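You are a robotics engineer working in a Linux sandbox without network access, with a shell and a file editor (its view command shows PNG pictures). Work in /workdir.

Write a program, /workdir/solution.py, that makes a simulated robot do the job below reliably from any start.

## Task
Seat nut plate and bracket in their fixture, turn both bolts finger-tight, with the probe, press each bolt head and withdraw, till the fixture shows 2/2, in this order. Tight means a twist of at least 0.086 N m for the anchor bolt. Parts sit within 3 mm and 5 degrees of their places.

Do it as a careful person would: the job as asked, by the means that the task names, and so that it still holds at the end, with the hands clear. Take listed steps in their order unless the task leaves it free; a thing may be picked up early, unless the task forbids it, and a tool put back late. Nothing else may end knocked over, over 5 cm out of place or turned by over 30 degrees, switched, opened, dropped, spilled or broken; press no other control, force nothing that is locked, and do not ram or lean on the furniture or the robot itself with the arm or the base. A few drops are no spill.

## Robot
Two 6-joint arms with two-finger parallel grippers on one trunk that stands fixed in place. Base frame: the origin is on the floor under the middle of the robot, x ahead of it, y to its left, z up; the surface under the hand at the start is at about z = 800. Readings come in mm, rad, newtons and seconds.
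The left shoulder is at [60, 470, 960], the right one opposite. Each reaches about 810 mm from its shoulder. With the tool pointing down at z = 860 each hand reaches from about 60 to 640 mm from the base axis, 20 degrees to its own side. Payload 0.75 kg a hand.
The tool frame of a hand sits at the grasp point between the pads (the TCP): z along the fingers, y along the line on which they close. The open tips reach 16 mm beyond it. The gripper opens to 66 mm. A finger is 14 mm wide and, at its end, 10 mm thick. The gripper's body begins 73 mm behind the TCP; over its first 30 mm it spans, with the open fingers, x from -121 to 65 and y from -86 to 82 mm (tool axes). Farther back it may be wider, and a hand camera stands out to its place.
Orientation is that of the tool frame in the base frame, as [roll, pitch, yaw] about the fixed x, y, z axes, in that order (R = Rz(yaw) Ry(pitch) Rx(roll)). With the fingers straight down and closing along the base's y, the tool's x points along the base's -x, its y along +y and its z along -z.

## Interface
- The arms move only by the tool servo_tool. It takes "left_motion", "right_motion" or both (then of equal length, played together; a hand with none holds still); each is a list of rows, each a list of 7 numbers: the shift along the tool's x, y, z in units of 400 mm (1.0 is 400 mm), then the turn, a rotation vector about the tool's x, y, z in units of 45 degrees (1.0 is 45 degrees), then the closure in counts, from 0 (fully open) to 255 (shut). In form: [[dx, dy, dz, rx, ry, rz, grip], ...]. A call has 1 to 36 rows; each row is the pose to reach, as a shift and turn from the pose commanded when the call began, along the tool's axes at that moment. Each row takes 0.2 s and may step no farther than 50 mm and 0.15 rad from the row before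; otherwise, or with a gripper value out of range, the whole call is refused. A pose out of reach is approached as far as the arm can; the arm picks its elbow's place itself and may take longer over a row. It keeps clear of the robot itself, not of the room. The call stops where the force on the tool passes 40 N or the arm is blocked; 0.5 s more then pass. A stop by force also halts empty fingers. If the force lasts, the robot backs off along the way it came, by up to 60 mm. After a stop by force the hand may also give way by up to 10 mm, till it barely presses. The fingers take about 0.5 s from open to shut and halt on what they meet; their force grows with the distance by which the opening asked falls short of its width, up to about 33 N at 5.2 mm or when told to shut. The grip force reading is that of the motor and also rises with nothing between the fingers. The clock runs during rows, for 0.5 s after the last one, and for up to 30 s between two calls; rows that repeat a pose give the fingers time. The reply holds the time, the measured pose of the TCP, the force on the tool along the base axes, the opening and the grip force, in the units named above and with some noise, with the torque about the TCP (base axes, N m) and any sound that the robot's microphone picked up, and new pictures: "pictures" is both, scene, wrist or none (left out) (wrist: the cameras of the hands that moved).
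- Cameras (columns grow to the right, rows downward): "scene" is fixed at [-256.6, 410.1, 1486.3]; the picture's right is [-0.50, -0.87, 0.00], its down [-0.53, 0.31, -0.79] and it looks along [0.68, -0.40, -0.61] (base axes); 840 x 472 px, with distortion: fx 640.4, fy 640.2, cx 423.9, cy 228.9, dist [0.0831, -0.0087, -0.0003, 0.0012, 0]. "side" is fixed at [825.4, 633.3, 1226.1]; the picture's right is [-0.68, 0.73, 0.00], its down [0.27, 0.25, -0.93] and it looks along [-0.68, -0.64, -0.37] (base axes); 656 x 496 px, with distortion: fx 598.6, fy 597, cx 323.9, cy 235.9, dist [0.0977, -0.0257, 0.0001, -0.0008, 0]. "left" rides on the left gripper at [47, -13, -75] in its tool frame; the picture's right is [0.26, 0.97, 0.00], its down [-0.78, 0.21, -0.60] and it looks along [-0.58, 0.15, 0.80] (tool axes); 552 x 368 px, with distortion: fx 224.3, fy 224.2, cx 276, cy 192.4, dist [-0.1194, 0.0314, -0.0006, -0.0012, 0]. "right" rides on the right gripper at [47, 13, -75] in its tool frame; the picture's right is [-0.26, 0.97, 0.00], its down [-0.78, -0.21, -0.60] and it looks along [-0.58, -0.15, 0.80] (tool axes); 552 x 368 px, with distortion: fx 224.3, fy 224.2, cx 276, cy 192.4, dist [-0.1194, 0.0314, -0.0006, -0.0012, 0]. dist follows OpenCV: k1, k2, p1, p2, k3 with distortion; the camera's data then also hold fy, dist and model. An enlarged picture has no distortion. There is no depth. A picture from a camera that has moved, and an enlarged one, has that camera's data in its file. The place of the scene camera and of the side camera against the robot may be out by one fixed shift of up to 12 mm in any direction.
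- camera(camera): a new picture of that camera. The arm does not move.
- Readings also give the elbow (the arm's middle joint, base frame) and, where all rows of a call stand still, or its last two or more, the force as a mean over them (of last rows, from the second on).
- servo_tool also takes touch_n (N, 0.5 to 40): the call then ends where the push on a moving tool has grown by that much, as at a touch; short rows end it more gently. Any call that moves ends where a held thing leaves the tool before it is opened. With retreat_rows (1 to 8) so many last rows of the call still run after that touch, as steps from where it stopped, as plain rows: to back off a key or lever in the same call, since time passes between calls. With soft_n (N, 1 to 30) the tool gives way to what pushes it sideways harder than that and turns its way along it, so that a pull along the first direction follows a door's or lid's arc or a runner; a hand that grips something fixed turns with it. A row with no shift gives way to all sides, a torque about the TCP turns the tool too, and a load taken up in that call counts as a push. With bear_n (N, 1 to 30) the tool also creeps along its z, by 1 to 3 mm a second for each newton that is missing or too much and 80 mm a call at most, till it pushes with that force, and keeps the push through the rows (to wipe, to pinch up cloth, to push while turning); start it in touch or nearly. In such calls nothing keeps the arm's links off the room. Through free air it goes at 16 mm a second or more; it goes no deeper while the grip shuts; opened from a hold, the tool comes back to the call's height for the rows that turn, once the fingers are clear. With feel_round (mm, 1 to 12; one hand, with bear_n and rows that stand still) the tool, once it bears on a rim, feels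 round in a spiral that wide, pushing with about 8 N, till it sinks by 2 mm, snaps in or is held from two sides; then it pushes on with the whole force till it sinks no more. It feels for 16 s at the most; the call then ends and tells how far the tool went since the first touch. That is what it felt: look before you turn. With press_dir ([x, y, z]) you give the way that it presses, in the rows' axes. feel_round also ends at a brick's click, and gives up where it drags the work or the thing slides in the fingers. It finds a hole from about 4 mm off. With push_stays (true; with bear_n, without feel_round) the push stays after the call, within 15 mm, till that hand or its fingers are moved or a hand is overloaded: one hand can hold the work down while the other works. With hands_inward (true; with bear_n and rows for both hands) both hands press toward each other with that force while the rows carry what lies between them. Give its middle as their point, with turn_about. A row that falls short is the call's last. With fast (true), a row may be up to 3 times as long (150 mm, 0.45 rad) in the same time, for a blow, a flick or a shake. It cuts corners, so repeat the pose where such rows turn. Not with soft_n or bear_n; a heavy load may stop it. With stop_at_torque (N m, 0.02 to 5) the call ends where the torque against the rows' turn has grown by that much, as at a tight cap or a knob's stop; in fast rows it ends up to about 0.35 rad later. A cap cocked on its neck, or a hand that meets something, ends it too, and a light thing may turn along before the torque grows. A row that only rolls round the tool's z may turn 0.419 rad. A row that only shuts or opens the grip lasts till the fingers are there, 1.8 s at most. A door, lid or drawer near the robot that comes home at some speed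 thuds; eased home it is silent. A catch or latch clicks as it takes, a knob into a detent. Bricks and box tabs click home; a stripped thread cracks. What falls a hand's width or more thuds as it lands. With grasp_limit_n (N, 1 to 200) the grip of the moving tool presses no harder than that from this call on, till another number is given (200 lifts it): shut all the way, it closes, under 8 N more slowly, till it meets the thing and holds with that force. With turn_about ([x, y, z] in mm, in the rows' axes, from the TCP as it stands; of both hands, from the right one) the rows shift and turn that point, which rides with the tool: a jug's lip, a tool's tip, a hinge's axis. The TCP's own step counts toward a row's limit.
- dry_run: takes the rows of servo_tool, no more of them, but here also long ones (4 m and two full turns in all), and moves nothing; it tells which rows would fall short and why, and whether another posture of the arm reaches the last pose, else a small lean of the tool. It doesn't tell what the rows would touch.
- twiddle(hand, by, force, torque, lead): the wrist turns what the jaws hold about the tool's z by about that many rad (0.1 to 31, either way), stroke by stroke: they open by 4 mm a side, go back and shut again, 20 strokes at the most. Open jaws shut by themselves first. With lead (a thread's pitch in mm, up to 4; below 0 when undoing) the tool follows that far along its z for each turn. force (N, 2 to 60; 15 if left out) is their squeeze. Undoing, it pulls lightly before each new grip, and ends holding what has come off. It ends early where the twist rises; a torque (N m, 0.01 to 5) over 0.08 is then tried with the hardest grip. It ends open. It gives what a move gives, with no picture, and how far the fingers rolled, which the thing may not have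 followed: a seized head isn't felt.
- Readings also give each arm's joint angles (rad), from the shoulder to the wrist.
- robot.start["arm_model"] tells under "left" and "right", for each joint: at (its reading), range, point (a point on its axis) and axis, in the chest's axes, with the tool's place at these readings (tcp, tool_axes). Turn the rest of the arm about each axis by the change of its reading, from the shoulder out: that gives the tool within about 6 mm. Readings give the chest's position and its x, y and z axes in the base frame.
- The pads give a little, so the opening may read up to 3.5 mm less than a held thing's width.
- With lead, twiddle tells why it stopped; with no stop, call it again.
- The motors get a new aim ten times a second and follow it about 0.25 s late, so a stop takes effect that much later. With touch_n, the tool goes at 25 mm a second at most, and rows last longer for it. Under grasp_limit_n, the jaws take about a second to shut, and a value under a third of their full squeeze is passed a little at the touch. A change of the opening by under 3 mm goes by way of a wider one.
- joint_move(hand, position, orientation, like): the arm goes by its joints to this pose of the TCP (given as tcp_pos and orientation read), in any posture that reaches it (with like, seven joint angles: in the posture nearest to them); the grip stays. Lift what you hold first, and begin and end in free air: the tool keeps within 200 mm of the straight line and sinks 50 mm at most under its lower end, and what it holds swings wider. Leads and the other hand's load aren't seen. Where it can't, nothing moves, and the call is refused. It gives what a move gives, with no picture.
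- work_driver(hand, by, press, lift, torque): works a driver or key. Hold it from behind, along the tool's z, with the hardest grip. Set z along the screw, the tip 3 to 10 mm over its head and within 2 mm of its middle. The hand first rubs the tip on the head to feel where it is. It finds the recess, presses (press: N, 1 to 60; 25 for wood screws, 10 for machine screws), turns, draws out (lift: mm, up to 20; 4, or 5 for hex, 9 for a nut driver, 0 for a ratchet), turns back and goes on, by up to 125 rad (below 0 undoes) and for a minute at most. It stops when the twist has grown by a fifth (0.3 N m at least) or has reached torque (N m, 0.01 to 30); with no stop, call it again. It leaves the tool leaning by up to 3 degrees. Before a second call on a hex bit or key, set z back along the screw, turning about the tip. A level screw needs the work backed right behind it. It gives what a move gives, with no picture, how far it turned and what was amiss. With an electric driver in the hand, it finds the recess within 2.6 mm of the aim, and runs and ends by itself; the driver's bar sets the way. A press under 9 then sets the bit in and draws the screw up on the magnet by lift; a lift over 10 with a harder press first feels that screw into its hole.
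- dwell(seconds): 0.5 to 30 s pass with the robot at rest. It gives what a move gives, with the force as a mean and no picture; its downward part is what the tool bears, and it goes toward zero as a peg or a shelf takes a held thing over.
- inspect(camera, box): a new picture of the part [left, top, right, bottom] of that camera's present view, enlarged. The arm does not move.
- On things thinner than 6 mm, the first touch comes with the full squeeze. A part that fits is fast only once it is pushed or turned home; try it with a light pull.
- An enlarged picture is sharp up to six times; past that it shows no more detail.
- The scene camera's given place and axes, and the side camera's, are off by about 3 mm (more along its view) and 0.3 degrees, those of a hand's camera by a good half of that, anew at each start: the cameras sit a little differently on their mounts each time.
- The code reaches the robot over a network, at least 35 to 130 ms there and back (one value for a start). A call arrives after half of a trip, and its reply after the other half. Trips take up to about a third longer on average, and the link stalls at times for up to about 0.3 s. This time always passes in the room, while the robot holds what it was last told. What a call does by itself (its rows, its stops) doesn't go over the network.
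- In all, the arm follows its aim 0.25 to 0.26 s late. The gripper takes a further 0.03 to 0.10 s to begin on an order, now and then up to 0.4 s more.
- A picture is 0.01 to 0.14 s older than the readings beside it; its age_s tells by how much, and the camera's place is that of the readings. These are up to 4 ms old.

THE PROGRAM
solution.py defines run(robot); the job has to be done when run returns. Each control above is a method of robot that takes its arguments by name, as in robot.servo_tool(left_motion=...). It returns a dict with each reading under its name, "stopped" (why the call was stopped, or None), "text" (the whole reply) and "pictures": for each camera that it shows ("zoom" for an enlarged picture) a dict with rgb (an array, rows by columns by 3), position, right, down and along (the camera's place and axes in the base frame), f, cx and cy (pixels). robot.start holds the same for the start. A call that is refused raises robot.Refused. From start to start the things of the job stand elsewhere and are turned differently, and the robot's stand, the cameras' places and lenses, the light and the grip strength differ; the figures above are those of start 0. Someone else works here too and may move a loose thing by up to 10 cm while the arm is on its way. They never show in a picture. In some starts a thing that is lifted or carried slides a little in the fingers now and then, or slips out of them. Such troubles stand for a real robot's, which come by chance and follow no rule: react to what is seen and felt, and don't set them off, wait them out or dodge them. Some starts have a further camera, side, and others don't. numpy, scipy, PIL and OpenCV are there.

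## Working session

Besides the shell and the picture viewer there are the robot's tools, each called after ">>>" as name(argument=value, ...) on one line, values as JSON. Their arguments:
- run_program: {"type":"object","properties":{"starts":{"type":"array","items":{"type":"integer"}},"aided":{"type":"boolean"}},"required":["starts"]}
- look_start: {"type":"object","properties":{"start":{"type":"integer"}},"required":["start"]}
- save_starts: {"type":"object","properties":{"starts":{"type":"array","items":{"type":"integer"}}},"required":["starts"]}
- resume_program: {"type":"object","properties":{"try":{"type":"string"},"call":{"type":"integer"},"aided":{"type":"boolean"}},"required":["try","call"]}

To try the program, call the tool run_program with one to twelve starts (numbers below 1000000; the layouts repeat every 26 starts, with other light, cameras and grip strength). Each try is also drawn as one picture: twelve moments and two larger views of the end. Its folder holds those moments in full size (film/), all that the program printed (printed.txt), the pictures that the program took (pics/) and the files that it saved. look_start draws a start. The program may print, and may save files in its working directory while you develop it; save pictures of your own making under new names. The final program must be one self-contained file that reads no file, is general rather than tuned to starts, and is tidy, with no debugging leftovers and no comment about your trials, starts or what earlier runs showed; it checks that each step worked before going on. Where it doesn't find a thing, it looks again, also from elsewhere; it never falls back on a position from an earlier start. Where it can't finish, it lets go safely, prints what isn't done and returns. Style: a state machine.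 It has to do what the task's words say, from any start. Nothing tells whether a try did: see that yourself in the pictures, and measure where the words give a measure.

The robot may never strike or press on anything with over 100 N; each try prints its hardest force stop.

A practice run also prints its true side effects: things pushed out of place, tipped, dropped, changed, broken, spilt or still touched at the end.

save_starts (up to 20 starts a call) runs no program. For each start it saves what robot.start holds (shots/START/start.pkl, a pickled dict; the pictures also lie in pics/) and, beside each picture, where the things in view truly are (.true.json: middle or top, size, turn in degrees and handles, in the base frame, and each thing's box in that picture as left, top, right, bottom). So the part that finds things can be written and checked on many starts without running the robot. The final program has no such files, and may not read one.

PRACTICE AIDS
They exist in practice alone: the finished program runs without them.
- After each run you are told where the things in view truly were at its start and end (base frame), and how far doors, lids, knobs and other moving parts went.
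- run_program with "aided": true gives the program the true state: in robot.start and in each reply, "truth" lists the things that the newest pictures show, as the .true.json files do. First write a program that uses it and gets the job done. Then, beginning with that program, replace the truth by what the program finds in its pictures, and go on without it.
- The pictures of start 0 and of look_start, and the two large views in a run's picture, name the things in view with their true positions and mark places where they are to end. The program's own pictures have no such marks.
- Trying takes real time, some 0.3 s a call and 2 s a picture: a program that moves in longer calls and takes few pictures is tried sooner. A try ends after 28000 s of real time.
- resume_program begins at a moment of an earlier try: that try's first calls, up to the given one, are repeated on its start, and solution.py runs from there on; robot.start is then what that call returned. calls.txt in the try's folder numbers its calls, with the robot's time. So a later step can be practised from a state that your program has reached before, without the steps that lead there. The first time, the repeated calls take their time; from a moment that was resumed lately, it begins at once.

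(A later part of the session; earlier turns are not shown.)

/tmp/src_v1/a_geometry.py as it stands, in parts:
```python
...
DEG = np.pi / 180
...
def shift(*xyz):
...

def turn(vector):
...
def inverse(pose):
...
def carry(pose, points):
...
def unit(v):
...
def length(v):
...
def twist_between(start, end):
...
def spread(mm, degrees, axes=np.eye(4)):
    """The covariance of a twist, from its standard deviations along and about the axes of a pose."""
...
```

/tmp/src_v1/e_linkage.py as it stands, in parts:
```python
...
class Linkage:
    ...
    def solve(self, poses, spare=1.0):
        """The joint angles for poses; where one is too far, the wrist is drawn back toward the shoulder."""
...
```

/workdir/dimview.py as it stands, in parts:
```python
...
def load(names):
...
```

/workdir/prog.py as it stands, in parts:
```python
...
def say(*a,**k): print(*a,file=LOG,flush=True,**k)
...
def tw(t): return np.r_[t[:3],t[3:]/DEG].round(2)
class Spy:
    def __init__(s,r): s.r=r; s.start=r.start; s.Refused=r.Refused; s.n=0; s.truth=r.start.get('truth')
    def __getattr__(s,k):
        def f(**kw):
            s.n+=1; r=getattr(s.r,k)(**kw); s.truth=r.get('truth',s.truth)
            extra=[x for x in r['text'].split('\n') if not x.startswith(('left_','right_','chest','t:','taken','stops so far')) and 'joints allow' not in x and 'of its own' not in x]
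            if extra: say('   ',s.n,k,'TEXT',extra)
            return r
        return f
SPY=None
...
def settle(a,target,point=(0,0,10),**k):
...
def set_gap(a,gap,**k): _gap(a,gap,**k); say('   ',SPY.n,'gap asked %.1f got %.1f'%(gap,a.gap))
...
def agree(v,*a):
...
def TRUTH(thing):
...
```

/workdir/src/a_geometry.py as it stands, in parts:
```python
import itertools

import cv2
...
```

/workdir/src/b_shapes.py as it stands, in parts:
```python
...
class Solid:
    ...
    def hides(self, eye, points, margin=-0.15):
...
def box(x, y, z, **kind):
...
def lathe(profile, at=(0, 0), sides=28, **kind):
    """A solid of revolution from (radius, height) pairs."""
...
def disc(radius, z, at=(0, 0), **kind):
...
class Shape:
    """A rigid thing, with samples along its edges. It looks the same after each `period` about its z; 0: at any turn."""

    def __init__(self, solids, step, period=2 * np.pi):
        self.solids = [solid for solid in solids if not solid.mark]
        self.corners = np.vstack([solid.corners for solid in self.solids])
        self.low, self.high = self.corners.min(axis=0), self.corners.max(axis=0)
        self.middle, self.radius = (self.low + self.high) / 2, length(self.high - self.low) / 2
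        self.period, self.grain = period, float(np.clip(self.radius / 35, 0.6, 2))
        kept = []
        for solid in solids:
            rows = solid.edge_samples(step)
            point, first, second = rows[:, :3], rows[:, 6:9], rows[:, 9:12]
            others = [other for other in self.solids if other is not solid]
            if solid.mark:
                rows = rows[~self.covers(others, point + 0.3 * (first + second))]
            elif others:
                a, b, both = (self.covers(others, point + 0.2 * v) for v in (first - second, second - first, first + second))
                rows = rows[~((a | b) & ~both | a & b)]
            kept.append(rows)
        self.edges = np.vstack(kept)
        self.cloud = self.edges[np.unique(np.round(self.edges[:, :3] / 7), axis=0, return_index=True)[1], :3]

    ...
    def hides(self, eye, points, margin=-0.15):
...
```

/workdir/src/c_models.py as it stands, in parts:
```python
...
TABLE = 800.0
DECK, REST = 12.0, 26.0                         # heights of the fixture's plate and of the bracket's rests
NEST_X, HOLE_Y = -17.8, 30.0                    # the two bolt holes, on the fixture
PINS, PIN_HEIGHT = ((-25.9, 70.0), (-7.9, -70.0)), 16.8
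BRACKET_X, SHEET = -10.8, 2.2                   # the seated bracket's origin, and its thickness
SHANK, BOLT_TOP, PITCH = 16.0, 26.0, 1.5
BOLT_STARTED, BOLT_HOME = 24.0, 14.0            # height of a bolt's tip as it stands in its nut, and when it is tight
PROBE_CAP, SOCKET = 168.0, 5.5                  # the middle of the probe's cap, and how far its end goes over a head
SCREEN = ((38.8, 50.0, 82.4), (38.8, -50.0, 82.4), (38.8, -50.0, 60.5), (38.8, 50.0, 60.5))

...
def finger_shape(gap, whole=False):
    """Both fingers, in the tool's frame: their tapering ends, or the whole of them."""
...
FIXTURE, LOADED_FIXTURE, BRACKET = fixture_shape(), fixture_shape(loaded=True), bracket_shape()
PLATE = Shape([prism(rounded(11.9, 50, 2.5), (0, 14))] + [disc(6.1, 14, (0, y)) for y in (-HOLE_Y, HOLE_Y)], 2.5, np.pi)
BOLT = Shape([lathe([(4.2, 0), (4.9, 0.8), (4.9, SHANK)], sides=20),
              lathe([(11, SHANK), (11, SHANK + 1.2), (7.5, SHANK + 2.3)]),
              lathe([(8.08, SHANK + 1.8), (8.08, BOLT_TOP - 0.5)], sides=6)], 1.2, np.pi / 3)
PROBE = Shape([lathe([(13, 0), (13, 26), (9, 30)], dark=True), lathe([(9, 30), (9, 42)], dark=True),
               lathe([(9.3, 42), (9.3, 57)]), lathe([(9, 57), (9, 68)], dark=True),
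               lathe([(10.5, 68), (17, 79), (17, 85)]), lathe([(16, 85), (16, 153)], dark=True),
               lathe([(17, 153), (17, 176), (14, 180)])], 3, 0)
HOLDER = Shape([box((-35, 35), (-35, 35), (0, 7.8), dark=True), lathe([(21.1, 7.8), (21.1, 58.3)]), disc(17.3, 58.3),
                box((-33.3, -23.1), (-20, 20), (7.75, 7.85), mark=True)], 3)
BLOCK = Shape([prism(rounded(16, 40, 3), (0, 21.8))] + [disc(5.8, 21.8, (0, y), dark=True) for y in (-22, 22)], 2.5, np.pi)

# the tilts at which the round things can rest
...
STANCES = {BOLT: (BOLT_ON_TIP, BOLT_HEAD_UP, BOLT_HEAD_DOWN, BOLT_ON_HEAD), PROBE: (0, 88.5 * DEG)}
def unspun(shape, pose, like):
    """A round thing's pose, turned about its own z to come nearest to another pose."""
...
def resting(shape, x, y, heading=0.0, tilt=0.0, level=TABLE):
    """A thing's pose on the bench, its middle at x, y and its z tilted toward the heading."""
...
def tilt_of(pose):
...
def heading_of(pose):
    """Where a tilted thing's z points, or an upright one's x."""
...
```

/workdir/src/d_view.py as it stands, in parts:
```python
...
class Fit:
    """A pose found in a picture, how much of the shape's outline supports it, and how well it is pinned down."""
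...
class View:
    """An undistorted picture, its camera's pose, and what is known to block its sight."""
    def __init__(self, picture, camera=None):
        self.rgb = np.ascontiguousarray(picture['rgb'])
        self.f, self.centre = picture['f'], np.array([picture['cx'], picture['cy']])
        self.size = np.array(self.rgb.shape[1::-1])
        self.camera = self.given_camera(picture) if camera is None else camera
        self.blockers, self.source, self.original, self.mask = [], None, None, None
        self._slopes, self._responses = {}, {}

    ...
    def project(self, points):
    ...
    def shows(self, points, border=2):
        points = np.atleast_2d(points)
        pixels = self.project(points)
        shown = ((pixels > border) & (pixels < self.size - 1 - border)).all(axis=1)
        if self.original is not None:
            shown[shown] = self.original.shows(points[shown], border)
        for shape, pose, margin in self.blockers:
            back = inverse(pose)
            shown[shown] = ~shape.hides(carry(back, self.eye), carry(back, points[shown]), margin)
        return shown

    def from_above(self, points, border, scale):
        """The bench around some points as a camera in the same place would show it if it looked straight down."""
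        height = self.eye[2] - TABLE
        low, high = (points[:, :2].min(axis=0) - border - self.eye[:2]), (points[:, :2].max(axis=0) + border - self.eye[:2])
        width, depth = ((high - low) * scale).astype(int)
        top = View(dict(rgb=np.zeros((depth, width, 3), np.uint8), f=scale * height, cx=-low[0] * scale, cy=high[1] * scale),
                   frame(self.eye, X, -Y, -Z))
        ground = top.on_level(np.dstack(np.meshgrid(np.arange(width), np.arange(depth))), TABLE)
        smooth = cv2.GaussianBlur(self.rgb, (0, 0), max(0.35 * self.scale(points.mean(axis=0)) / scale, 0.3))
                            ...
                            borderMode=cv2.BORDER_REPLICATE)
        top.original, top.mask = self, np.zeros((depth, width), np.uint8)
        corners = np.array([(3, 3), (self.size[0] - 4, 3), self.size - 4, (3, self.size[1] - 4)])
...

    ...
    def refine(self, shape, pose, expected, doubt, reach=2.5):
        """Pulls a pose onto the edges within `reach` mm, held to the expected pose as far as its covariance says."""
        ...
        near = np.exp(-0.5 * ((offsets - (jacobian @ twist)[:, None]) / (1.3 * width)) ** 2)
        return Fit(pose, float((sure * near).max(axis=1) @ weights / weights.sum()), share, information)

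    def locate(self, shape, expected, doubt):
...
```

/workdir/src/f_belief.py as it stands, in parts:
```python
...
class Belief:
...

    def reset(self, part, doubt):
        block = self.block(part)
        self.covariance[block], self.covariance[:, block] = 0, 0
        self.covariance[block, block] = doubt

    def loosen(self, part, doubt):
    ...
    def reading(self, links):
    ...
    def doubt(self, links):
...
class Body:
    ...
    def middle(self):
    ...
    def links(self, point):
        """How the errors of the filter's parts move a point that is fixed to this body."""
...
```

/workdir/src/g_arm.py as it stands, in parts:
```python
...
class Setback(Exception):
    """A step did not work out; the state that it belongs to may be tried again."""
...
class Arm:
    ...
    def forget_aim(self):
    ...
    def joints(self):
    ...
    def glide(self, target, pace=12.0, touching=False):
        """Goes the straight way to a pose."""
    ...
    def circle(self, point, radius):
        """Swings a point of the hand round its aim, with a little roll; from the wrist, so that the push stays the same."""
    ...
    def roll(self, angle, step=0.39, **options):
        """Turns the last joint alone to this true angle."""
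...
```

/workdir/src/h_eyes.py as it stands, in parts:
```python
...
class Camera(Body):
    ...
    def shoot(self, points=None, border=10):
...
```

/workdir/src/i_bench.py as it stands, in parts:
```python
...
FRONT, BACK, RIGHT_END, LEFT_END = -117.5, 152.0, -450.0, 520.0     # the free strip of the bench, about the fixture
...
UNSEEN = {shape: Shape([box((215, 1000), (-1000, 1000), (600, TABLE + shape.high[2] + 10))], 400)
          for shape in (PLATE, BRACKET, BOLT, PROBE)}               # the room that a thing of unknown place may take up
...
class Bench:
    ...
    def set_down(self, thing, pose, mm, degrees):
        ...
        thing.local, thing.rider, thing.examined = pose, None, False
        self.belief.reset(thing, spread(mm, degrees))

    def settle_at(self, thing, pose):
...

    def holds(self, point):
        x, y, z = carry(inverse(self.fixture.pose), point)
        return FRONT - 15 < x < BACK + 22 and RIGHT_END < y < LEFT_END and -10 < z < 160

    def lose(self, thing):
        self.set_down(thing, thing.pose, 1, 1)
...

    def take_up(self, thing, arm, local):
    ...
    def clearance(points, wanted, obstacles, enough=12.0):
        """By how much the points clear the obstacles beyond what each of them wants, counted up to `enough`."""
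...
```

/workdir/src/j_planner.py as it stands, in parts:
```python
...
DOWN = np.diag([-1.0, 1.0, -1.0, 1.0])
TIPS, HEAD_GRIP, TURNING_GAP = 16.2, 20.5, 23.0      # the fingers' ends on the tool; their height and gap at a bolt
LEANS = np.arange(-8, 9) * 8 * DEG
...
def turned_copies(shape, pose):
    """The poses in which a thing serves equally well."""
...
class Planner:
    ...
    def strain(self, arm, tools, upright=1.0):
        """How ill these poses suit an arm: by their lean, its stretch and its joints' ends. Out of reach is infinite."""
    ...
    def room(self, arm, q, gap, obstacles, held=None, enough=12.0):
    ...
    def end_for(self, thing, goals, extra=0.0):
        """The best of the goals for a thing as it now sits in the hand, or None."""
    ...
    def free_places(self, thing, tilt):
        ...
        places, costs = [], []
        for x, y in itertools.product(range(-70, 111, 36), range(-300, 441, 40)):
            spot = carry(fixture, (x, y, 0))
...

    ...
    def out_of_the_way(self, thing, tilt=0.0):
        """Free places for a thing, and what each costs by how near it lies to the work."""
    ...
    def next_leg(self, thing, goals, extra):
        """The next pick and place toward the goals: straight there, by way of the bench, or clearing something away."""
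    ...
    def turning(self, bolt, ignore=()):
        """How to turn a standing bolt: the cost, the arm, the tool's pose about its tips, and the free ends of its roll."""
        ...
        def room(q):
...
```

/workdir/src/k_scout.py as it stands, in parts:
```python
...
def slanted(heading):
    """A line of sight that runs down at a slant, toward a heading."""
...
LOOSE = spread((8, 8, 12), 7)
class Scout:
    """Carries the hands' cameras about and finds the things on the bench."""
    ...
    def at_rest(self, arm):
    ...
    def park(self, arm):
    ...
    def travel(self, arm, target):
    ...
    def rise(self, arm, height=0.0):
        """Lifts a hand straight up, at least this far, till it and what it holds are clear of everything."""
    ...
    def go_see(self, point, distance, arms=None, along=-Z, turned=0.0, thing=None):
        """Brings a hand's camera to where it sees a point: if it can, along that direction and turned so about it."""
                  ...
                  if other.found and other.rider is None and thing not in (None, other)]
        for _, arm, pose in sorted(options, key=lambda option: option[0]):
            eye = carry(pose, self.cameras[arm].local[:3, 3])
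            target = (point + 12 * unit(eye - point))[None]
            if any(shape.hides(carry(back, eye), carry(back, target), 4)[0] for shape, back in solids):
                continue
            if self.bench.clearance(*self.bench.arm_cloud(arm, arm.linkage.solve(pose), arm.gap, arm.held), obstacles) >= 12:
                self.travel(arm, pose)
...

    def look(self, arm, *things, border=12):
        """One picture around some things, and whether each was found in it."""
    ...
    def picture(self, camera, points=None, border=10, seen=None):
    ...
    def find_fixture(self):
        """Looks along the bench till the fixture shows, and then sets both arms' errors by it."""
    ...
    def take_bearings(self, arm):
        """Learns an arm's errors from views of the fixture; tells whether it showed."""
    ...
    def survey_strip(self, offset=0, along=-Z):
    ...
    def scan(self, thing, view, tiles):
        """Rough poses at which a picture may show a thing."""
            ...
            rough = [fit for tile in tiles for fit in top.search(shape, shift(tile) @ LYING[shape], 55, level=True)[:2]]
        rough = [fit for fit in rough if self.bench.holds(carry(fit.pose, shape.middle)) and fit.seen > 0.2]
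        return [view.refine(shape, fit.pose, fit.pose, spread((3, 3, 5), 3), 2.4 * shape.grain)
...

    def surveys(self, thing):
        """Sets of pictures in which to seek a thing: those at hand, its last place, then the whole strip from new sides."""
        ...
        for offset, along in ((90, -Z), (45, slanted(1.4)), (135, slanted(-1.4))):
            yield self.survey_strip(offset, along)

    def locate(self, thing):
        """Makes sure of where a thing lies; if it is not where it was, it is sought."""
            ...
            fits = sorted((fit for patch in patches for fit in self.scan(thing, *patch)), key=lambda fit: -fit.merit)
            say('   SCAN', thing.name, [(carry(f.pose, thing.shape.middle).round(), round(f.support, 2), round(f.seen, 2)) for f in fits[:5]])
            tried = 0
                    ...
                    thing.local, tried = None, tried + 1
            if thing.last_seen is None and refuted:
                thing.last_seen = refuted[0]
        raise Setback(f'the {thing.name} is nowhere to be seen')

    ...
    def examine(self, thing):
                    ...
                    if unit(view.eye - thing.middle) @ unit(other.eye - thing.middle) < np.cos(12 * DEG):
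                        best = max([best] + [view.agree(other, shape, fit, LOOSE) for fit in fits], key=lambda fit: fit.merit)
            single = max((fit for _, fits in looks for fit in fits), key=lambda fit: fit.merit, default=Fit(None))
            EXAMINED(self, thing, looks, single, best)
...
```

```bash
cd /workdir; cat > scantest.py <<'E'
import sys,pickle,time,types,glob,subprocess
import numpy as np
src=''.join(open(f).read() for f in sorted(glob.glob('src/[a-k]_*.py')))
exec(src); say=lambda *a:None
from types import SimpleNamespace as NS
np.set_printoptions(linewidth=200,suppress=True,precision=2)
TN={'bracket':'anchor bracket','nut plate':'nut plate','probe':'probe','block':'bolt block','holder':'-'}
for S in sys.argv[1:]:
    d=pickle.load(open(f'runs/033_start{S}/ov.pkl','rb')); start=pickle.load(open(f'shots/{S}/start.pkl','rb'))
    H=Scout(NS(start=start)); b=H.bench; b.set_down(b.fixture,d['fixture'],1,1)
    F=[x for x in d['truth'] if x['name']=='bracket fixture'][0]['centre']; off=np.r_[d['fixture'][:2,3]-F[:2],0]
    ov=[]
    for v in d['views']:
        w=View(v,v['camera']); w.source=NS(rider=True); w.blockers=[(finger_shape(66,True),v['tool'],.8)]; ov.append((w,v['tiles']))
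    print('==',S)
    for th in (b.probe,b.holder,b.block,b.bracket,b.plate,*b.bolts):
        t=time.time(); true=[np.array(x['centre'])+off for x in d['truth'] if x['name']==TN.get(th.name,'anchor bolt')] or [carry(d['fixture'],(57.5,-190,29))]
        fits=sorted((f for p in ov for f in H.scan(th,*p)),key=lambda f:-f.merit)
        ok=[min(length((carry(f.pose,th.shape.middle)-c)[:2]) for c in true)<14 for f in fits]
        good=[f for f,o in zip(fits,ok) if o]; bad=[f for f,o in zip(fits,ok) if not o]
        fmt=lambda f:'%.2f(%.2f) %s'%(f.merit,f.seen,carry(inverse(d['fixture'])@f.pose,th.shape.middle).round())
        print('%-11s %4.1fs good %s | bad %s'%(th.name,time.time()-t,[fmt(f) for f in good[:1]],[fmt(f) for f in bad[:2]]),flush=True)
        if good: b.set_down(th,good[0].pose,1,1)
E
python - <<'E'
p='/workdir/src/d_view.py'; s=open(p).read()
s=s.replace("self.blockers, self.source, self.original, self.mask = [], None, None, None","self.blockers, self.source, self.mask = [], None, None")
s=s.replace("""        if self.original is not None:
            shown[shown] = self.original.shows(points[shown], border)
""","")
s=s.replace("top.original, top.mask = self, np.zeros((depth, width), np.uint8)","top.mask = np.zeros((depth, width), np.uint8)")
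open(p,'w').write(s)
p='/workdir/src/k_scout.py'; s=open(p).read()
old=s[s.index("        rough = [fit for fit in rough if self.bench.holds"):s.index("    def surveys")]
new='''        rough = sorted((fit for fit in rough if self.bench.holds(carry(fit.pose, shape.middle))), key=lambda fit: -fit.merit)[:6]
        fits = [view.refine(shape, fit.pose, fit.pose, spread((3, 3, 5), 3), 2.4 * shape.grain) for fit in rough]
        return [Fit(fit.pose, min(fit.support, 1.5 * first.support), fit.seen) for first, fit in zip(rough, fits)]

'''
s=s.replace(old,new); open(p,'w').write(s)
p='/workdir/src/i_bench.py'; s=open(p).read()
s=s.replace("return FRONT - 15 < x","return FRONT - 3 < x"); open(p,'w').write(s)
E
(OMP_NUM_THREADS=1 python scantest.py 0 24 > /tmp/s1.txt &  OMP_NUM_THREADS=1 python scantest.py 13 25 8 > /tmp/s2.txt; wait); cat /tmp/s1.txt /tmp/s2.txt
```

```text
== 0
probe        4.2s good ['0.77(0.85) [98.  7. 90.]'] | bad ['0.58(0.60) [121. -19.  95.]', '0.52(0.62) [130. -12.  94.]']
holder      10.9s good ['0.81(1.00) [  59. -192.   28.]'] | bad ['0.36(1.00) [117. 193.  24.]', '0.34(1.00) [117. 192.  23.]']
block        5.8s good ['0.93(1.00) [ -53. -192.   10.]'] | bad ['0.62(0.88) [165.  30.  16.]', '0.62(0.96) [165.  39.  16.]']
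bracket     28.2s good ['0.76(0.77) [111. 160.  14.]'] | bad ['0.38(0.75) [-100.  -72.   15.]', '0.37(1.00) [ 75. 431.  16.]']
nut plate    9.5s good ['0.87(1.00) [ -2. 178.  -3.]'] | bad ['0.67(0.84) [171. 448.  -7.]', '0.66(0.83) [171. 448.  -6.]']
first bolt  22.4s good ['0.78(1.00) [ -31. -260.   11.]'] | bad ['0.34(1.00) [158. 462.  14.]', '0.34(1.00) [172. 277.  11.]']
second bolt 20.5s good ['0.54(1.00) [ -98. -115.   10.]'] | bad ['0.50(0.66) [-11. -67.  15.]', '0.48(0.58) [-10. -67.  14.]']
== 24
probe        3.9s good ['0.78(0.35) [104. 136.  93.]'] | bad ['0.59(0.60) [140. 115.  83.]', '0.41(0.19) [115. 148.  98.]']
holder      11.2s good ['0.84(1.00) [  59. -188.   29.]'] | bad ['0.41(0.99) [ 68. 338.  33.]', '0.41(1.00) [ 78. 342.  18.]']
block        5.6s good ['0.92(1.00) [ -41. -236.    8.]'] | bad ['0.64(0.84) [163.  47.  26.]', '0.62(0.87) [163.  46.  26.]']
bracket     24.5s good ['0.76(0.81) [ 54. 322.  19.]'] | bad ['0.43(0.99) [ 22. 287.  19.]', '0.42(0.99) [ 22. 287.  19.]']
nut plate    8.0s good ['0.90(1.00) [-73. 168.   3.]'] | bad ['0.71(0.85) [156. 444.  24.]', '0.65(1.00) [153. 237.  13.]']
first bolt  20.1s good ['0.79(1.00) [   5. -125.   12.]'] | bad ['0.61(0.50) [-51.  35.   9.]', '0.59(0.51) [-50.  28.  10.]']
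second bolt 20.5s good ['0.68(0.86) [ -64. -277.   14.]'] | bad ['0.62(0.25) [ -5. -62.  12.]', '0.61(0.50) [-51.  35.   9.]']
== 13
probe        4.3s good [] | bad ['0.37(0.16) [  85. -315.   71.]', '0.28(0.12) [  34. -376.   11.]']
holder      10.7s good ['0.85(1.00) [  55. -189.   30.]'] | bad ['0.45(0.71) [-35.  69.  30.]', '0.45(0.72) [-34.  69.  31.]']
block        5.8s good ['0.89(1.00) [ -54. -189.   14.]'] | bad ['0.59(0.88) [ 157. -130.   29.]', '0.54(0.89) [ 157. -130.   29.]']
bracket     27.8s good ['0.74(0.99) [ 59. 241.  16.]'] | bad ['0.54(0.38) [ 15. -77.  20.]', '0.42(1.00) [-96.  29.  29.]']
nut plate    9.4s good ['0.87(1.00) [-47. 313.   1.]'] | bad ['0.79(0.89) [157. 446.  24.]', '0.78(0.89) [157. 446.  23.]']
first bolt  22.3s good ['0.88(1.00) [-19. 150.  13.]'] | bad ['0.49(1.00) [  24. -274.   14.]', '0.48(1.00) [  24. -275.   16.]']
second bolt 20.4s good ['0.78(0.99) [ 72. -93.  10.]'] | bad ['0.49(1.00) [  24. -274.   14.]', '0.48(1.00) [  24. -275.   16.]']
== 25
probe        4.2s good ['0.71(1.00) [104.  -8.  78.]'] | bad ['0.47(1.00) [ 62. -16.  92.]', '0.38(0.69) [49.  1. 92.]']
holder      10.8s good ['0.84(1.00) [  59. -190.   28.]'] | bad ['0.38(1.00) [-56. 375.  25.]', '0.36(1.00) [-58. 383.  26.]']
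block        5.8s good ['0.96(1.00) [ -52. -190.   10.]'] | bad ['0.58(1.00) [-22. 320.   9.]', '0.58(1.00) [-22. 320.   9.]']
bracket     24.1s good ['0.75(1.00) [-45. 353.  20.]'] | bad ['0.49(0.94) [-38. 322.  14.]', '0.48(0.94) [-38. 322.  14.]']
nut plate    8.0s good ['0.89(1.00) [ 21. 147.   1.]'] | bad ['0.72(0.63) [-58.   7.  13.]', '0.70(0.83) [174. 446.  -3.]']
first bolt  20.0s good ['0.77(1.00) [  33. -284.   11.]'] | bad ['0.57(0.59) [ -9. -69.  16.]', '0.44(0.22) [ -2. -70.  13.]']
second bolt 21.5s good ['0.72(1.00) [125.  44.  13.]'] | bad ['0.57(0.59) [ -9. -69.  16.]', '0.44(0.22) [ -2. -70.  13.]']
== 8
probe        4.3s good ['0.83(0.89) [  12. -264.   89.]'] | bad []
holder      10.0s good ['0.82(1.00) [  62. -191.   28.]'] | bad ['0.39(1.00) [ 64. 213.  17.]', '0.38(1.00) [ 64. 213.  18.]']
block        4.6s good ['0.88(1.00) [ -47. -192.    8.]'] | bad ['0.61(1.00) [166.  55.  19.]', '0.61(1.00) [166.  65.  19.]']
bracket     20.9s good ['0.71(0.94) [ 80. 243.  18.]'] | bad ['0.35(1.00) [ 51. 199.  18.]', '0.35(1.00) [ 51. 199.  18.]']
nut plate    6.8s good [] | bad ['0.66(0.94) [ 163. -239.   15.]', '0.66(0.94) [ 163. -239.   14.]']
first bolt  18.2s good ['0.84(1.00) [ -42. -310.    9.]'] | bad ['0.67(0.40) [ -8. -79.  12.]', '0.60(0.33) [ -8. -77.  11.]']
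second bolt 18.2s good ['0.74(1.00) [  -7. -168.   13.]'] | bad ['0.67(0.40) [ -8. -79.  12.]', '0.60(0.33) [ -8. -77.  11.]']
```

```bash
cd /workdir; cp -r src /tmp/src_v2; python - <<'E'
def edit(p,*pairs):
    s=open(p).read()
    for a,b in pairs:
        assert s.count(a)==1,(p,a,s.count(a))
        s=s.replace(a,b)
    open(p,'w').write(s)
edit('src/a_geometry.py',("import itertools\n","import collections\nimport itertools\n"))
edit('src/b_shapes.py',
('''    """A rigid thing, with samples along its edges. It looks the same after each `period` about its z; 0: at any turn."""

    def __init__(self, solids, step, period=2 * np.pi):
''','''    """A rigid thing, with samples along its edges. It looks the same after each `period` about its z; 0: at any turn.

    A coloured one has a tint: weights for red, green and blue that tell it from grey.
    """

    def __init__(self, solids, step, period=2 * np.pi, tint=None):
'''),
("self.period, self.grain = period, float(","self.period, self.tint, self.grain = period, tint, float("))
edit('src/c_models.py',
("for y in (-HOLE_Y, HOLE_Y)], 2.5, np.pi)","for y in (-HOLE_Y, HOLE_Y)],\n              2.5, np.pi, tint=(0.5, 0.5, -1))"),
("for y in (-22, 22)], 2.5, np.pi)","for y in (-22, 22)],\n              2.5, np.pi, tint=(-1, 0, 1))"))
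edit('src/d_view.py',
("        return Fit(pose, float((sure * near).max(axis=1) @ weights / weights.sum()), share, information)\n",
'''        support = float((sure * near).max(axis=1) @ weights / weights.sum())
        return Fit(pose, support * (0.7 if self.lacks_tint(shape, pose) else 1), share, information)

    def lacks_tint(self, shape, pose):
        points = carry(pose, shape.middle + np.outer(np.linspace(-0.85, 0.85, 15) * shape.high[1], Y))
        columns, rows = self.project(points[self.shows(points)]).astype(int).T
        colours = self.rgb[rows, columns] + 1.0
        return shape.tint is not None and len(rows) > 2 and np.median(colours @ shape.tint / colours.max(axis=1)) < 0.15
'''))
edit('src/f_belief.py',
('''    def reset(self, part, doubt):
        block = self.block(part)
        self.covariance[block], self.covariance[:, block] = 0, 0
        self.covariance[block, block] = doubt
''','''    def reset(self, part, doubt, links=()):
        """Gives a part a fresh error: one of its own with this covariance, on top of that of the linked parts."""
        block = self.block(part)
        shared, total = self.reading(links) @ self.covariance, self.doubt(links) + doubt
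        self.covariance[block], self.covariance[:, block] = shared, shared.T
        self.covariance[block, block] = total
'''))
edit('src/i_bench.py',
("        self.belief.reset(thing, spread(mm, degrees))\n","        self.belief.reset(thing, spread(mm, degrees), () if thing is self.fixture else self.fixture.links(pose[:3, 3]))\n"),
('''    def lose(self, thing):''','''    def admits(self, thing, pose, depth):
        """Whether a thing at this pose would sink into nothing by more than that depth."""
        cloud = carry(pose, thing.shape.cloud)
        solid = [pair for pair in self.obstacles([thing]) if pair[0] not in UNSEEN.values() and pair[0] is not HOLDER]
        return self.clearance(cloud, np.full(len(cloud), -depth), solid, 0.1) > 0

    def lose(self, thing):'''))
edit('src/j_planner.py',("range(-300, 441, 40)","range(-260, 441, 40)"))
edit('src/k_scout.py',
('''        for _, arm, pose in sorted(options, key=lambda option: option[0]):
            eye = carry(pose, self.cameras[arm].local[:3, 3])
            target = (point + 12 * unit(eye - point))[None]
            if any(shape.hides(carry(back, eye), carry(back, target), 4)[0] for shape, back in solids):
                continue
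''','''        for fussy, (_, arm, pose) in itertools.product((True, False), sorted(options, key=lambda option: option[0])):
            eye = carry(pose, self.cameras[arm].local[:3, 3])
            target = (point + 12 * unit(eye - point))[None]
            if fussy and any(shape.hides(carry(back, eye), carry(back, target), 4)[0] for shape, back in solids):
                continue
'''),
('''        fits = [view.refine(shape, fit.pose, fit.pose, spread((3, 3, 5), 3), 2.4 * shape.grain) for fit in rough]
''','''        for fit in rough:
            while fit.pose[2, 3] < TABLE + 90 and not self.bench.admits(thing, fit.pose, 3):
                fit.pose = shift(3 * unit(view.eye - fit.pose[:3, 3])) @ fit.pose
        fits = [view.refine(shape, fit.pose, fit.pose, spread((3, 3, 5), 3), 2.4 * shape.grain) for fit in rough]
'''),
('''            if thing.last_seen is None and refuted:
                thing.last_seen = refuted[0]
''',''),
('''            yield self.survey_strip(offset, along)
''','''            self.overview = self.survey_strip(offset, along)
            yield self.overview
'''),
("                        best = max([best] + [view.agree(other, shape, fit, LOOSE) for fit in fits], key=lambda fit: fit.merit)\n",
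'''                        agreed = [view.agree(other, shape, fit, LOOSE) for fit in fits]
                        best = max([best] + [fit for fit in agreed if self.bench.admits(thing, fit.pose, 5)], key=lambda fit: fit.merit)
'''))
E
cat > src/l_hands.py <<'E'


# ---------------------------------------------------------------- picking up and putting down

class Descent:
    """The way of a held thing straight down to a place on a base, kept up with what is believed of both."""

    def __init__(self, thing, base, place):
        self.thing, self.arm, self.base, self.place = thing, thing.rider, base, place
        self.planned = self.goal @ inverse(thing.local)

    @property
    def goal(self):
        return self.base.pose @ self.place

    @property
    def point(self):
        """The thing's foot, on the tool."""
        return self.thing.local[:3, 3]

    @property
    def height(self):
        return self.thing.middle[2] - carry(self.goal, self.thing.shape.middle)[2]

    def tool(self, up, aside=(0, 0)):
        local = self.thing.local
        return shift(*aside, up) @ unspun(self.thing.shape, self.goal, self.planned @ local) @ inverse(local)

    def sink(self, press):
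        """Goes down step by step while the thing follows, aiming at most `press` below the place."""
        before = np.inf
        while before - 1.5 > self.height > 0.5 - press:
            before = self.height
            self.arm.glide(self.tool(max(before - 4.5, -press)), pace=1.5, touching=True)


class Hands(Scout):
    """Picks things up, carries them, works them into their places and lets them go."""

    def confirm(self, arm, thing, *marks):
        """Makes sure that a thing is where it is believed to be, or close by. The marks tell where the hand is."""
        if marks:
            self.look(arm, *marks)
        if not self.look(arm, thing)[0]:
            self.belief.loosen(thing, spread(4, 8) if thing.rider else spread((5, 5, 0.5), (1, 1, 6)))
            if not self.look(arm, thing, border=25)[0]:
                thing.examined = False
                raise Setback(f'the {thing.name} is not where it was')

    def check_hold(self, thing, *marks):
        arm = thing.rider
        if arm.gap < 1:
            raise Setback(f'the {thing.name} has left the hand')
        self.belief.loosen(thing, spread((1.2, 0.2, 1.2), (1, 3, 1)))
        self.confirm(arm, thing, *marks)

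    def pick(self, leg):
        arm, thing, planned = leg.arm, leg.thing, leg.thing.pose

        def tool(back):
            return unspun(thing.shape, thing.pose, planned) @ leg.grasp.hold @ shift(0, 0, -back)
        arm.set_gap(leg.opening)
        self.travel(arm, tool(60))
        self.belief.loosen(thing, spread((2, 2, 0), (0, 0, 2)))
        self.confirm(arm, thing)
        arm.glide(tool(28))
        self.confirm(arm, thing)
        arm.settle(tool(20), across=1.0, upward=2.5, degrees=1.5)
        arm.glide(tool(1), pace=5)
        arm.settle(tool(0), across=0.8, upward=0.8)
        self.confirm(arm, thing)
        arm.settle(tool(0), across=0.6, upward=0.8, degrees=1.2)
        local = inverse(arm.pose) @ thing.pose
        arm.set_gap(0)
        if not max(leg.grasp.width - 4, 1) < arm.gap < leg.grasp.width + 1.5:
            arm.set_gap(leg.opening)
            self.bench.set_down(thing, thing.pose, 3, 5)
            raise Setback(f'the fingers missed the {thing.name}')
        self.bench.take_up(thing, arm, local)
        self.rise(arm, 18)
        self.check_hold(thing)

    def hover(self, way, entry, marks):
        """Carries a thing to just over a rim that lies `entry` above its place."""
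        self.travel(way.arm, way.tool(entry + 22))
        self.check_hold(way.thing, *marks)
        way.arm.glide(way.tool(entry + 10), pace=6)
        self.check_hold(way.thing, *marks)
        way.arm.glide(way.tool(entry + 4), pace=2)

    def lower_in(self, way, entry, press, marks=()):
        """Brings a held thing down to its place through a rim; it is swung round wherever it catches."""
        thing, arm = way.thing, way.arm
        self.hover(way, entry, marks)
        arm.settle(way.tool(entry + 3), way.point, across=0.5 if entry else 1.5, upward=1.8, degrees=(0.9, 0.9, 0.5))
        way.sink(press)
        for radius in (3, 4.5, 6, 7.5) if entry else ():
            if way.height < 1.5 and (radius > 3 or thing.shape in STANCES):
                break
            arm.circle(way.point, radius)
            way.sink(press)
        self.check_hold(thing, *marks)
        if way.height > (2.5 if entry else 5):
            raise Setback(f'the {thing.name} does not go down')

    def stand_in(self, way, entry, marks):
        """Stands a bolt in a hole. Pressed on the rim it would tip in the fingers, so there it is lifted and set anew."""
        bolt, arm = way.thing, way.arm
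        self.hover(way, entry, marks)
        for aside in [(0, 0)] * 2 + [(1.3 * np.cos(a), 1.3 * np.sin(a)) for a in np.arange(5) * 144 * DEG]:
            self.check_hold(bolt, *marks)
            arm.settle(way.tool(entry + 2, aside), way.point, across=0.4, upward=0.9, degrees=(1.5, 1.5, 4))
            for up in (entry - 1.2, 0.8, -0.7):
                arm.glide(way.tool(up, aside), pace=1.2, touching=True)
                say('   STAND', aside, up, tw(twist_between(way.goal, bolt.pose)), arm.force)
                if way.height > up + 1.8:
                    break
            self.check_hold(bolt)
            say('   STOOD', tw(twist_between(way.goal, bolt.pose)), way.height, tilt_of(bolt.pose) / DEG, TRUTH(bolt))
            if way.height < 2 and tilt_of(bolt.pose) < 7 * DEG:
                return
            arm.glide(shift(0, 0, entry + 4 - way.height) @ arm.pose, pace=2)
        raise Setback(f'the {bolt.name} does not go into its hole')

    def release(self, thing, drop=0.0):
        arm, pose = thing.rider, shift(0, 0, -drop) @ thing.pose
        arm.set_gap(arm.gap + (10 if thing.shape is not BRACKET else 6.5))
        self.bench.set_down(thing, pose, 2, 3)
        arm.glide(arm.pose @ shift(0, 0, -45), pace=6)
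        self.rise(arm)

    def put_down(self, thing, place=None):
        """Leaves a held thing on the bench: at this place, or else at any free one."""
        goal = None if place is None else self.planner.end_for(thing, turned_copies(thing.shape, place))
        for tilt in STANCES.get(thing.shape, (0,)):
            if goal is None:
                places, costs = self.planner.out_of_the_way(thing, tilt)
                spun = [unspun(thing.shape, place, thing.pose) for place in places] if tilt else places
                goal = self.planner.end_for(thing, np.array(spun), costs) if len(places) else None
        if goal is None:
            raise Setback(f'there is no place for the {thing.name}')
        fixture = self.bench.fixture
        self.lower_in(Descent(thing, fixture, inverse(fixture.pose) @ goal), 0, 0.7 if thing.shape is BOLT else 2.0)
        self.release(thing)

    def move(self, leg):
        self.pick(leg)
        if leg.interim:
            self.put_down(leg.thing, leg.goal)
            self.locate(leg.thing)

    def free_hands(self):
        for arm in self.arms:
            if arm.held is not None:
                self.put_down(arm.held)
        for thing in self.bench.loose:
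            self.locate(thing)

    def fetch(self, thing, base, places, extra=0.0):
        """Gets a thing into a hand, gripped so that it can go to one of some places on a base; gives the way there."""
        for _ in range(8):
            if thing.rider is not None:
                goal = self.planner.end_for(thing, base.pose @ places, extra)
                if goal is not None:
                    return Descent(thing, base, inverse(base.pose) @ goal)
            self.free_hands()
            self.move(self.planner.next_leg(thing, base.pose @ places, extra))
        raise Setback(f'the {thing.name} could not be gripped as it has to be')

    def press_flat(self, thing, seat, spots):
        """Pushes a thing that hangs askew onto its seat, with shut fingertips on the highest of some spots on it."""
        obstacles, options = self.bench.obstacles([thing]), []
        attitudes = np.array([turn(Z * heading) @ turn(Y * lean) @ DOWN @ shift(0, 0, -TIPS)
                              for heading in np.arange(12) * 30 * DEG for lean in LEANS[5:12]])
        for arm, now, then in ((arm, *pair) for arm in self.arms for pair in zip(carry(thing.pose, spots), carry(seat, spots))):
            tools = shift(*now[:2], then[2] + 3) @ attitudes
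            costs = self.planner.strain(arm, tools, upright=3) + then[2] - now[2]
            options += [(cost, arm, tool, now[2] - then[2]) for cost, tool in zip(costs, tools) if cost < np.inf]
        for _, arm, tool, excess in sorted(options, key=lambda option: option[0]):
            if self.planner.room(arm, arm.linkage.solve(tool), 0, obstacles) > 1:
                thing.examined = False
                arm.set_gap(0)
                self.bench.loose.remove(thing)
                try:
                    self.travel(arm, shift(0, 0, excess + 25) @ tool)
                finally:
                    self.bench.loose.append(thing)
                arm.glide(shift(0, 0, -6) @ tool, pace=2, touching=True)
                arm.glide(shift(0, 0, 40) @ tool, pace=6)
                return
        raise Setback(f'no finger gets at the {thing.name}')

    def recover(self):
        """After a setback: notes what has left a hand, and takes the hands clear of the work."""
        for arm in self.arms:
            arm.set_gap(0 if arm.held else max(arm.gap + 4, 10))
            if arm.held and arm.gap < 1:
                self.bench.lose(arm.held)
            arm.forget_aim()
            if not self.at_rest(arm):
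                arm.glide(shift(0, 0, 20) @ arm.pose if arm.held else arm.pose @ shift(0, 0, -25), pace=5, touching=True)
                arm.forget_aim()
                self.rise(arm)
E
cat > src/m_job.py <<'E'


# ---------------------------------------------------------------- the job

def shows_full_count(view, fixture):
    """Whether the display's first sign, the count, is the same as its third, the total. None if it can't be read."""
    corners = np.float32([(0, 0), (400, 0), (400, 88), (0, 88)])
    flat = cv2.warpPerspective(view.rgb, cv2.getPerspectiveTransform(np.float32(view.project(carry(fixture, SCREEN))), corners), (400, 88))
    cv2.imwrite('scr%03d.png' % SPY.n, flat[:, :, ::-1])
    return None


class Job(Hands):
    """The state machine. Each state is a method that checks or does one step, and gives the next state."""
    VISITS = 10         # to one state, before the job is given up
    TIGHT = 0.16        # N m

    def __init__(self, robot):
        super().__init__(robot)
        self.holes, self.bolt, self.tight_bolts, self.pressed = [HOLE_Y, -HOLE_Y], None, [], []
        self.undone = ['nut plate seated', 'bracket seated', 'bolts tight', 'heads pressed and 2/2 shown', 'probe put away']

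    def carry_out(self):
        state, visits, upset = self.survey, collections.Counter(), False
        while state is not None:
            visits[state, len(self.holes)] += 1
            if visits[state, len(self.holes)] > self.VISITS:
                state = {self.let_go: self.withdraw, self.withdraw: None}.get(state, self.let_go)
                continue
            try:
                say('STATE', state.__name__, SPY.n)
                if upset:
                    self.recover()
                upset = False
                state = state()
            except (Setback, self.robot.Refused) as trouble:
                say('SETBACK', trouble)
                upset = True
        print('Not done: ' + ', '.join(self.undone) if self.undone else 'The job is done.')

    def done(self, step):
        self.undone = [other for other in self.undone if other != step]

    def survey(self):
        bench = self.bench
        if not bench.fixture.found:
            self.find_fixture()
        for arm in self.arms:
            if not self.cameras[arm].calibrated and not self.take_bearings(arm):
                raise Setback(f'the {arm.side} camera does not find the fixture')
        self.overview = self.survey_strip()
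        for thing in (bench.probe, bench.holder, bench.block, *bench.loose):
            self.locate(thing)
        return self.seat_plate

    def miss_from(self, thing, places):
        """How far a thing's corners lie from the nearest of some places on the fixture."""
        if thing.rider is not None:
            return np.inf
        self.locate(thing)
        corners = carry(inverse(self.bench.fixture.pose) @ thing.pose, thing.shape.corners)
        miss = min(np.linalg.norm(corners - carry(place, thing.shape.corners), axis=1).max() for place in places)
        say('SITS', thing.name, miss, tw(twist_between(self.bench.fixture.pose @ places[0], thing.pose)))
        return miss

    def seat_plate(self):
        bench = self.bench
        plate, fixture = bench.plate, bench.fixture
        places = turned_copies(PLATE, shift(NEST_X, 0, DECK))
        if self.miss_from(plate, places) < 3.5:
            bench.fix(plate, DECK)
            self.done('nut plate seated')
            return self.seat_bracket
        self.lower_in(self.fetch(plate, fixture, places), 6.8, 2.5, [fixture])
        self.release(plate)
        return self.seat_plate

    def seat_bracket(self):
        bench = self.bench
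        bracket, fixture, seat = bench.bracket, bench.fixture, shift(BRACKET_X, 0, REST)
        miss = self.miss_from(bracket, [seat])
        if miss < 3.5:
            bench.fix(bracket, REST)
            fixture.shape = LOADED_FIXTURE
            self.done('bracket seated')
            return self.start_bolt
        pins = np.array([(*pin, REST) for pin in PINS])
        holes = carry(inverse(fixture.pose) @ bracket.pose @ inverse(seat), pins) if miss < 40 else np.inf
        if np.linalg.norm((holes - pins)[:, :2], axis=1).max() < 3.5 and not self.flattened:
            self.flattened = True
            spots = [(x, y, SHEET) for x in (-22, -7, 8) for y in (-48, 0, 48)]
            self.press_flat(bracket, fixture.pose @ seat, spots)
            return self.seat_bracket
        self.flattened = False
        drops = np.arange(7, 13.1, 1.0)
        way = self.fetch(bracket, fixture, np.array([shift(0, 0, drop) @ seat for drop in drops]), ((drops - 7) / 5) ** 2)
        drop = way.place[2, 3] - REST
        self.lower_in(way, PIN_HEIGHT - drop, 0, [fixture])
        self.release(bracket, drop)
        return self.seat_bracket

    def hole_depth(self, bolt):
        """The height of a bolt's tip on the fixture if it stands in the present hole, else None."""
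        if bolt.rider is not None:
            return None
        self.locate(bolt)
        hole = carry(self.bench.bracket.pose, (NEST_X - BRACKET_X, self.holes[0], 0))
        say('HOLE', bolt.name, bolt.middle - hole, tilt_of(bolt.pose) / DEG)
        if length((bolt.middle - hole)[:2]) < 3.2 and tilt_of(bolt.pose) < 12 * DEG:
            tip = bolt.middle[2] - BOLT.middle[2] - self.bench.fixture.pose[2, 3]
            return tip if tip < BOLT_STARTED + 2.8 else None

    def start_bolt(self):
        bench = self.bench
        bracket, side = bench.bracket, self.holes[0]
        if self.bolt is None:
            self.free_hands()
            self.bolt = max([bolt for bolt in bench.bolts if bolt in bench.loose], key=lambda bolt: bolt.middle[1] * side)
        if self.hole_depth(self.bolt) is not None:
            return self.tighten_bolt
        places = turned_copies(BOLT, shift(NEST_X - BRACKET_X, side, BOLT_STARTED - REST))
        self.stand_in(self.fetch(self.bolt, bracket, places), REST + SHEET - BOLT_STARTED, [bench.fixture, bracket])
        self.release(self.bolt)
        return self.start_bolt

    def tighten_bolt(self):
        bench, bolt = self.bench, self.bolt
        self.free_hands()
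        tip = self.hole_depth(bolt)
        if tip is None:
            return self.start_bolt
        bench.level(bolt, min(tip, BOLT_STARTED))
        cost, arm, attitude, ends = self.planner.turning(bolt)
        for other in bench.loose:
            if other is not bolt and cost > self.planner.turning(bolt, [other])[0] + 3:
                self.move(self.planner.aside(other))
                return self.tighten_bolt
        if arm is None:
            raise Setback(f'no hand has room to turn the {bolt.name}')
        say('TURNING', cost, arm.side, ends)
        try:
            self.turn_home(bolt, arm, attitude, ends)
        finally:
            bolt.examined = False
        tip = self.hole_depth(bolt)
        if tip is None or tip > BOLT_HOME + 2.5:
            raise Setback(f'the {bolt.name} is not home')
        bench.fix(bolt, BOLT_HOME)
        self.tight_bolts.append(bolt)
        self.holes, self.bolt = self.holes[1:], None
        if self.holes:
            return self.start_bolt
        self.done('bolts tight')
        return self.press_heads

    def turn_home(self, bolt, arm, attitude, ends):
        """Turns a bolt in by its head, stroke by stroke, till two strokes running end at the twist."""
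        marks = self.bench.fixture, self.bench.bracket

        def tool(up, roll):
            pose = shift(*bolt.middle[:2], bolt.pose[2, 3] + HEAD_GRIP + up) @ attitude @ shift(0, 0, -TIPS)
            return pose @ turn(Z * (roll - arm.linkage.solve(pose)[5]))
        arm.set_gap(TURNING_GAP)
        self.travel(arm, tool(30, ends[0]))
        self.confirm(arm, bolt, *marks)
        arm.glide(tool(10, ends[0]), pace=5)
        arm.settle(tool(8, ends[0]), across=1.0, upward=2)
        arm.glide(tool(0.5, ends[0]), pace=3)
        stops, total = 0, 0.0
        for stroke in itertools.count():
            arm.settle(tool(0, arm.joints[5]), across=0.9, upward=0.9, degrees=1.5)
            arm.set_gap(0)
            if not 12 < arm.gap < 17.5:
                raise Setback(f'the fingers missed the head of the {bolt.name}')
            begin, near_home = arm.joints[5], bolt.pose[2, 3] < TABLE + BOLT_HOME + 2
            try:
                arm.roll(ends[1], 0.2 if near_home else 0.39, stop_at_torque=self.TIGHT)
                stops = 0
            except Stopped as stop:
                stops += 1
                say('STOP', stop)
            turned = arm.joints[5] - begin
            total += turned
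            arm.set_gap(TURNING_GAP)
            if stops:
                arm.forget_aim()
            sunk = min(PITCH * turned / (2 * np.pi), max(bolt.pose[2, 3] - TABLE - BOLT_HOME, 0))
            bolt.local = shift(0, 0, -sunk) @ bolt.local @ turn(-Z * turned)
            say('stroke', stroke, '%.2f' % turned, bolt.pose[:3, 3], TRUTH(bolt))
            if stops >= 2:
                break
            if total > 1.6 * 2 * np.pi * (BOLT_STARTED - BOLT_HOME) / PITCH:
                raise Setback(f'the {bolt.name} does not get tight')
            arm.roll(ends[0])
            if stroke % 3 == 0 or stops:
                self.belief.loosen(bolt, spread((0.3, 0.3, 1.0), (1, 1, 15)))
                self.confirm(arm, bolt, *marks)
        arm.glide(arm.pose @ shift(0, 0, -40), pace=6)
        self.rise(arm)

    def press_heads(self):
        bench = self.bench
        probe = bench.probe
        for bolt in self.tight_bolts:
            if bolt in self.pressed:
                continue
            way = self.fetch(probe, bolt, turned_copies(PROBE, shift(0, 0, BOLT_TOP)))
            self.hover(way, 0, [bench.fixture, bench.bracket, bolt])
            way.arm.settle(way.tool(3), way.point, across=0.7, upward=1.5, degrees=(1, 1, 4))
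            PEEK(self, 'before')
            for d in (3, 6, 8, 10):
                way.arm.glide(way.tool(-d), pace=1.5, touching=True)
                say('PRESS', d, tw(twist_between(way.goal, probe.pose)), way.arm.force)
                PEEK(self, 'p%d' % d)
            way.arm.glide(shift(0, 0, 25 - way.height) @ way.arm.pose, pace=4)
            PEEK(self, 'up')
            self.pressed.append(bolt)
        return self.stow_probe

    def stow_probe(self):
        bench = self.bench
        probe, holder = bench.probe, bench.holder
        if probe.rider is None:
            self.locate(probe)
            if length(carry(inverse(holder.pose), probe.pose[:3, 3]) - (0, 0, HOLDER_FLOOR)) < 12:
                self.done('probe put away')
                return self.read_display
        way = self.fetch(probe, holder, turned_copies(PROBE, shift(0, 0, HOLDER_RIM + 2)))
        self.lower_in(Descent(probe, holder, shift(0, 0, HOLDER_FLOOR - HOLDER_RIM - 2) @ way.place), HOLDER_RIM - HOLDER_FLOOR, 2, [holder])
        self.release(probe)
        return self.stow_probe

    def read_display(self):
        fixture = self.bench.fixture
        for heading in (0, 0.5, -0.5):
            screen = carry(fixture.pose, SCREEN)
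            arm = self.go_see(screen.mean(axis=0), 240, along=unit(slanted(heading + heading_of(fixture.pose)) + 0.3 * Z), thing=fixture)
            self.look(arm, fixture)
            shows_full_count(self.picture(self.cameras[arm], carry(fixture.pose, SCREEN), 10), fixture.pose)
        return self.withdraw

    def let_go(self):
        for arm in self.arms:
            if arm.held is not None:
                self.put_down(arm.held)
        return self.withdraw

    def withdraw(self):
        for arm in self.arms:
            arm.set_gap(arm.OPEN if arm.held is None and self.at_rest(arm) else arm.gap)
            self.park(arm)
        return None


def run(robot):
    Job(robot).carry_out()
E
python - <<'E'
import os; os.chdir('/workdir')
def edit(p,*pairs):
    s=open(p).read()
    for a,b in pairs:
        assert s.count(a)==1,(p,a,s.count(a))
        s=s.replace(a,b)
    open(p,'w').write(s)
edit('src/m_job.py',("[HOLE_Y, -HOLE_Y], None, [], []\n","[HOLE_Y, -HOLE_Y], None, [], []\n        self.flattened = False\n"),
("            arm.set_gap(arm.OPEN if arm.held is None and self.at_rest(arm) else arm.gap)\n",""))
edit('src/c_models.py',("SCREEN = ","HOLDER_FLOOR, HOLDER_RIM = 7.8, 58.3\nSCREEN = "),
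("HOLDER = Shape([box((-35, 35), (-35, 35), (0, 7.8), dark=True), lathe([(21.1, 7.8), (21.1, 58.3)]), disc(17.3, 58.3),\n                box(",
 "HOLDER = Shape([box((-35, 35), (-35, 35), (0, HOLDER_FLOOR), dark=True), lathe([(21.1, HOLDER_FLOOR), (21.1, HOLDER_RIM)]),\n                disc(17.3, HOLDER_RIM), box("))
edit('src/i_bench.py',("    def holds(self, point):",'''    def level(self, thing, height):
        """Takes a thing to stand upright on the fixture at this height."""
        heading = np.arctan2(thing.pose[1, 0], thing.pose[0, 0])
        self.set_down(thing, resting(thing.shape, *thing.middle[:2], heading, 0, TABLE + height), (0.8, 0.8, 0.5), (0.2, 0.2, 40 / thing.shape.radius))
        thing.examined = True

    def fix(self, thing, height):
        self.level(thing, height)
        self.loose.remove(thing)

    def holds(self, point):'''))
E
cat > test10.py <<'E'
def PEEK(H,tag):
    S=carry(H.bench.fixture.pose,SCREEN)
    cams=[c for c in H.fixed_cameras if c.pose[0,3]<S[0,0]-100][:1] or [H.cameras[H.bench.probe.rider]]
    v=cams[0].shoot(np.vstack([S,carry(H.bench.fixture.pose,[(-20,50,30),(-20,-50,30)])]),20)
    if v: cv2.imwrite('peek%03d_%s.jpg'%(SPY.n,tag),v.rgb[:,:,::-1])
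def test(robot): Job(robot).carry_out(); say('END',SPY.n)
E
python - <<'E'
import os; os.chdir('/workdir')
s=open('prog.py').read()
s=s.replace("            extra=[x for x in r['text']","            s.watch(k)\n            extra=[x for x in r['text']")
s=s.replace("    def __getattr__(s,k):",'''    known={}
    def watch(s,k):
        for x in s.truth or []:
            if x['name'] in ('nut plate','anchor bracket','probe','bolt block','anchor bolt'):
                old=s.known.setdefault(x['name'],[]); c=np.array(x['centre'])
                if not any(length(c-o)<6 for o in old): old.append(c); say('   ',s.n,'TRUTHNEW',x['name'],x['centre'],x['yaw'],x['tilt'])
    def __getattr__(s,k):''')
open('prog.py','w').write(s)
E
sed -i "s/round(f.support, 2), round(f.seen, 2))/round(f.support, 2), round(float(f.seen), 2))/; s/(carry(f.pose, thing.shape.middle).round(), /(carry(f.pose, thing.shape.middle).round().astype(int).tolist(), /" src/k_scout.py
python mk.py abcdefghijklm prog.py test10.py; python -c "import solution"; OMP_NUM_THREADS=1 python scantest.py 8 | cut -c1-200
```

```text
== 8
probe        4.0s good ['0.83(0.89) [  12. -264.   89.]'] | bad []
holder       9.5s good ['0.82(1.00) [  62. -191.   28.]'] | bad ['0.39(1.00) [ 64. 213.  17.]', '0.38(1.00) [ 64. 213.  18.]']
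block        5.5s good ['0.88(1.00) [ -47. -192.    8.]'] | bad ['0.43(1.00) [158.  53.  42.]', '0.42(1.00) [158.  63.  42.]']
bracket     22.8s good ['0.71(0.94) [ 80. 243.  18.]'] | bad ['0.35(1.00) [ 51. 199.  18.]', '0.35(1.00) [ 51. 199.  18.]']
nut plate    7.9s good [] | bad ['0.47(0.93) [ 160. -242.   26.]', '0.47(0.93) [ 160. -242.   26.]']
first bolt  17.4s good ['0.84(1.00) [ -42. -310.    9.]'] | bad ['0.61(1.00) [ -7. -71.  30.]', '0.51(0.95) [ -7. -71.  25.]']
second bolt 17.0s good ['0.74(1.00) [  -7. -168.   13.]'] | bad ['0.61(1.00) [ -7. -71.  30.]', '0.51(0.95) [ -7. -71.  25.]']
```

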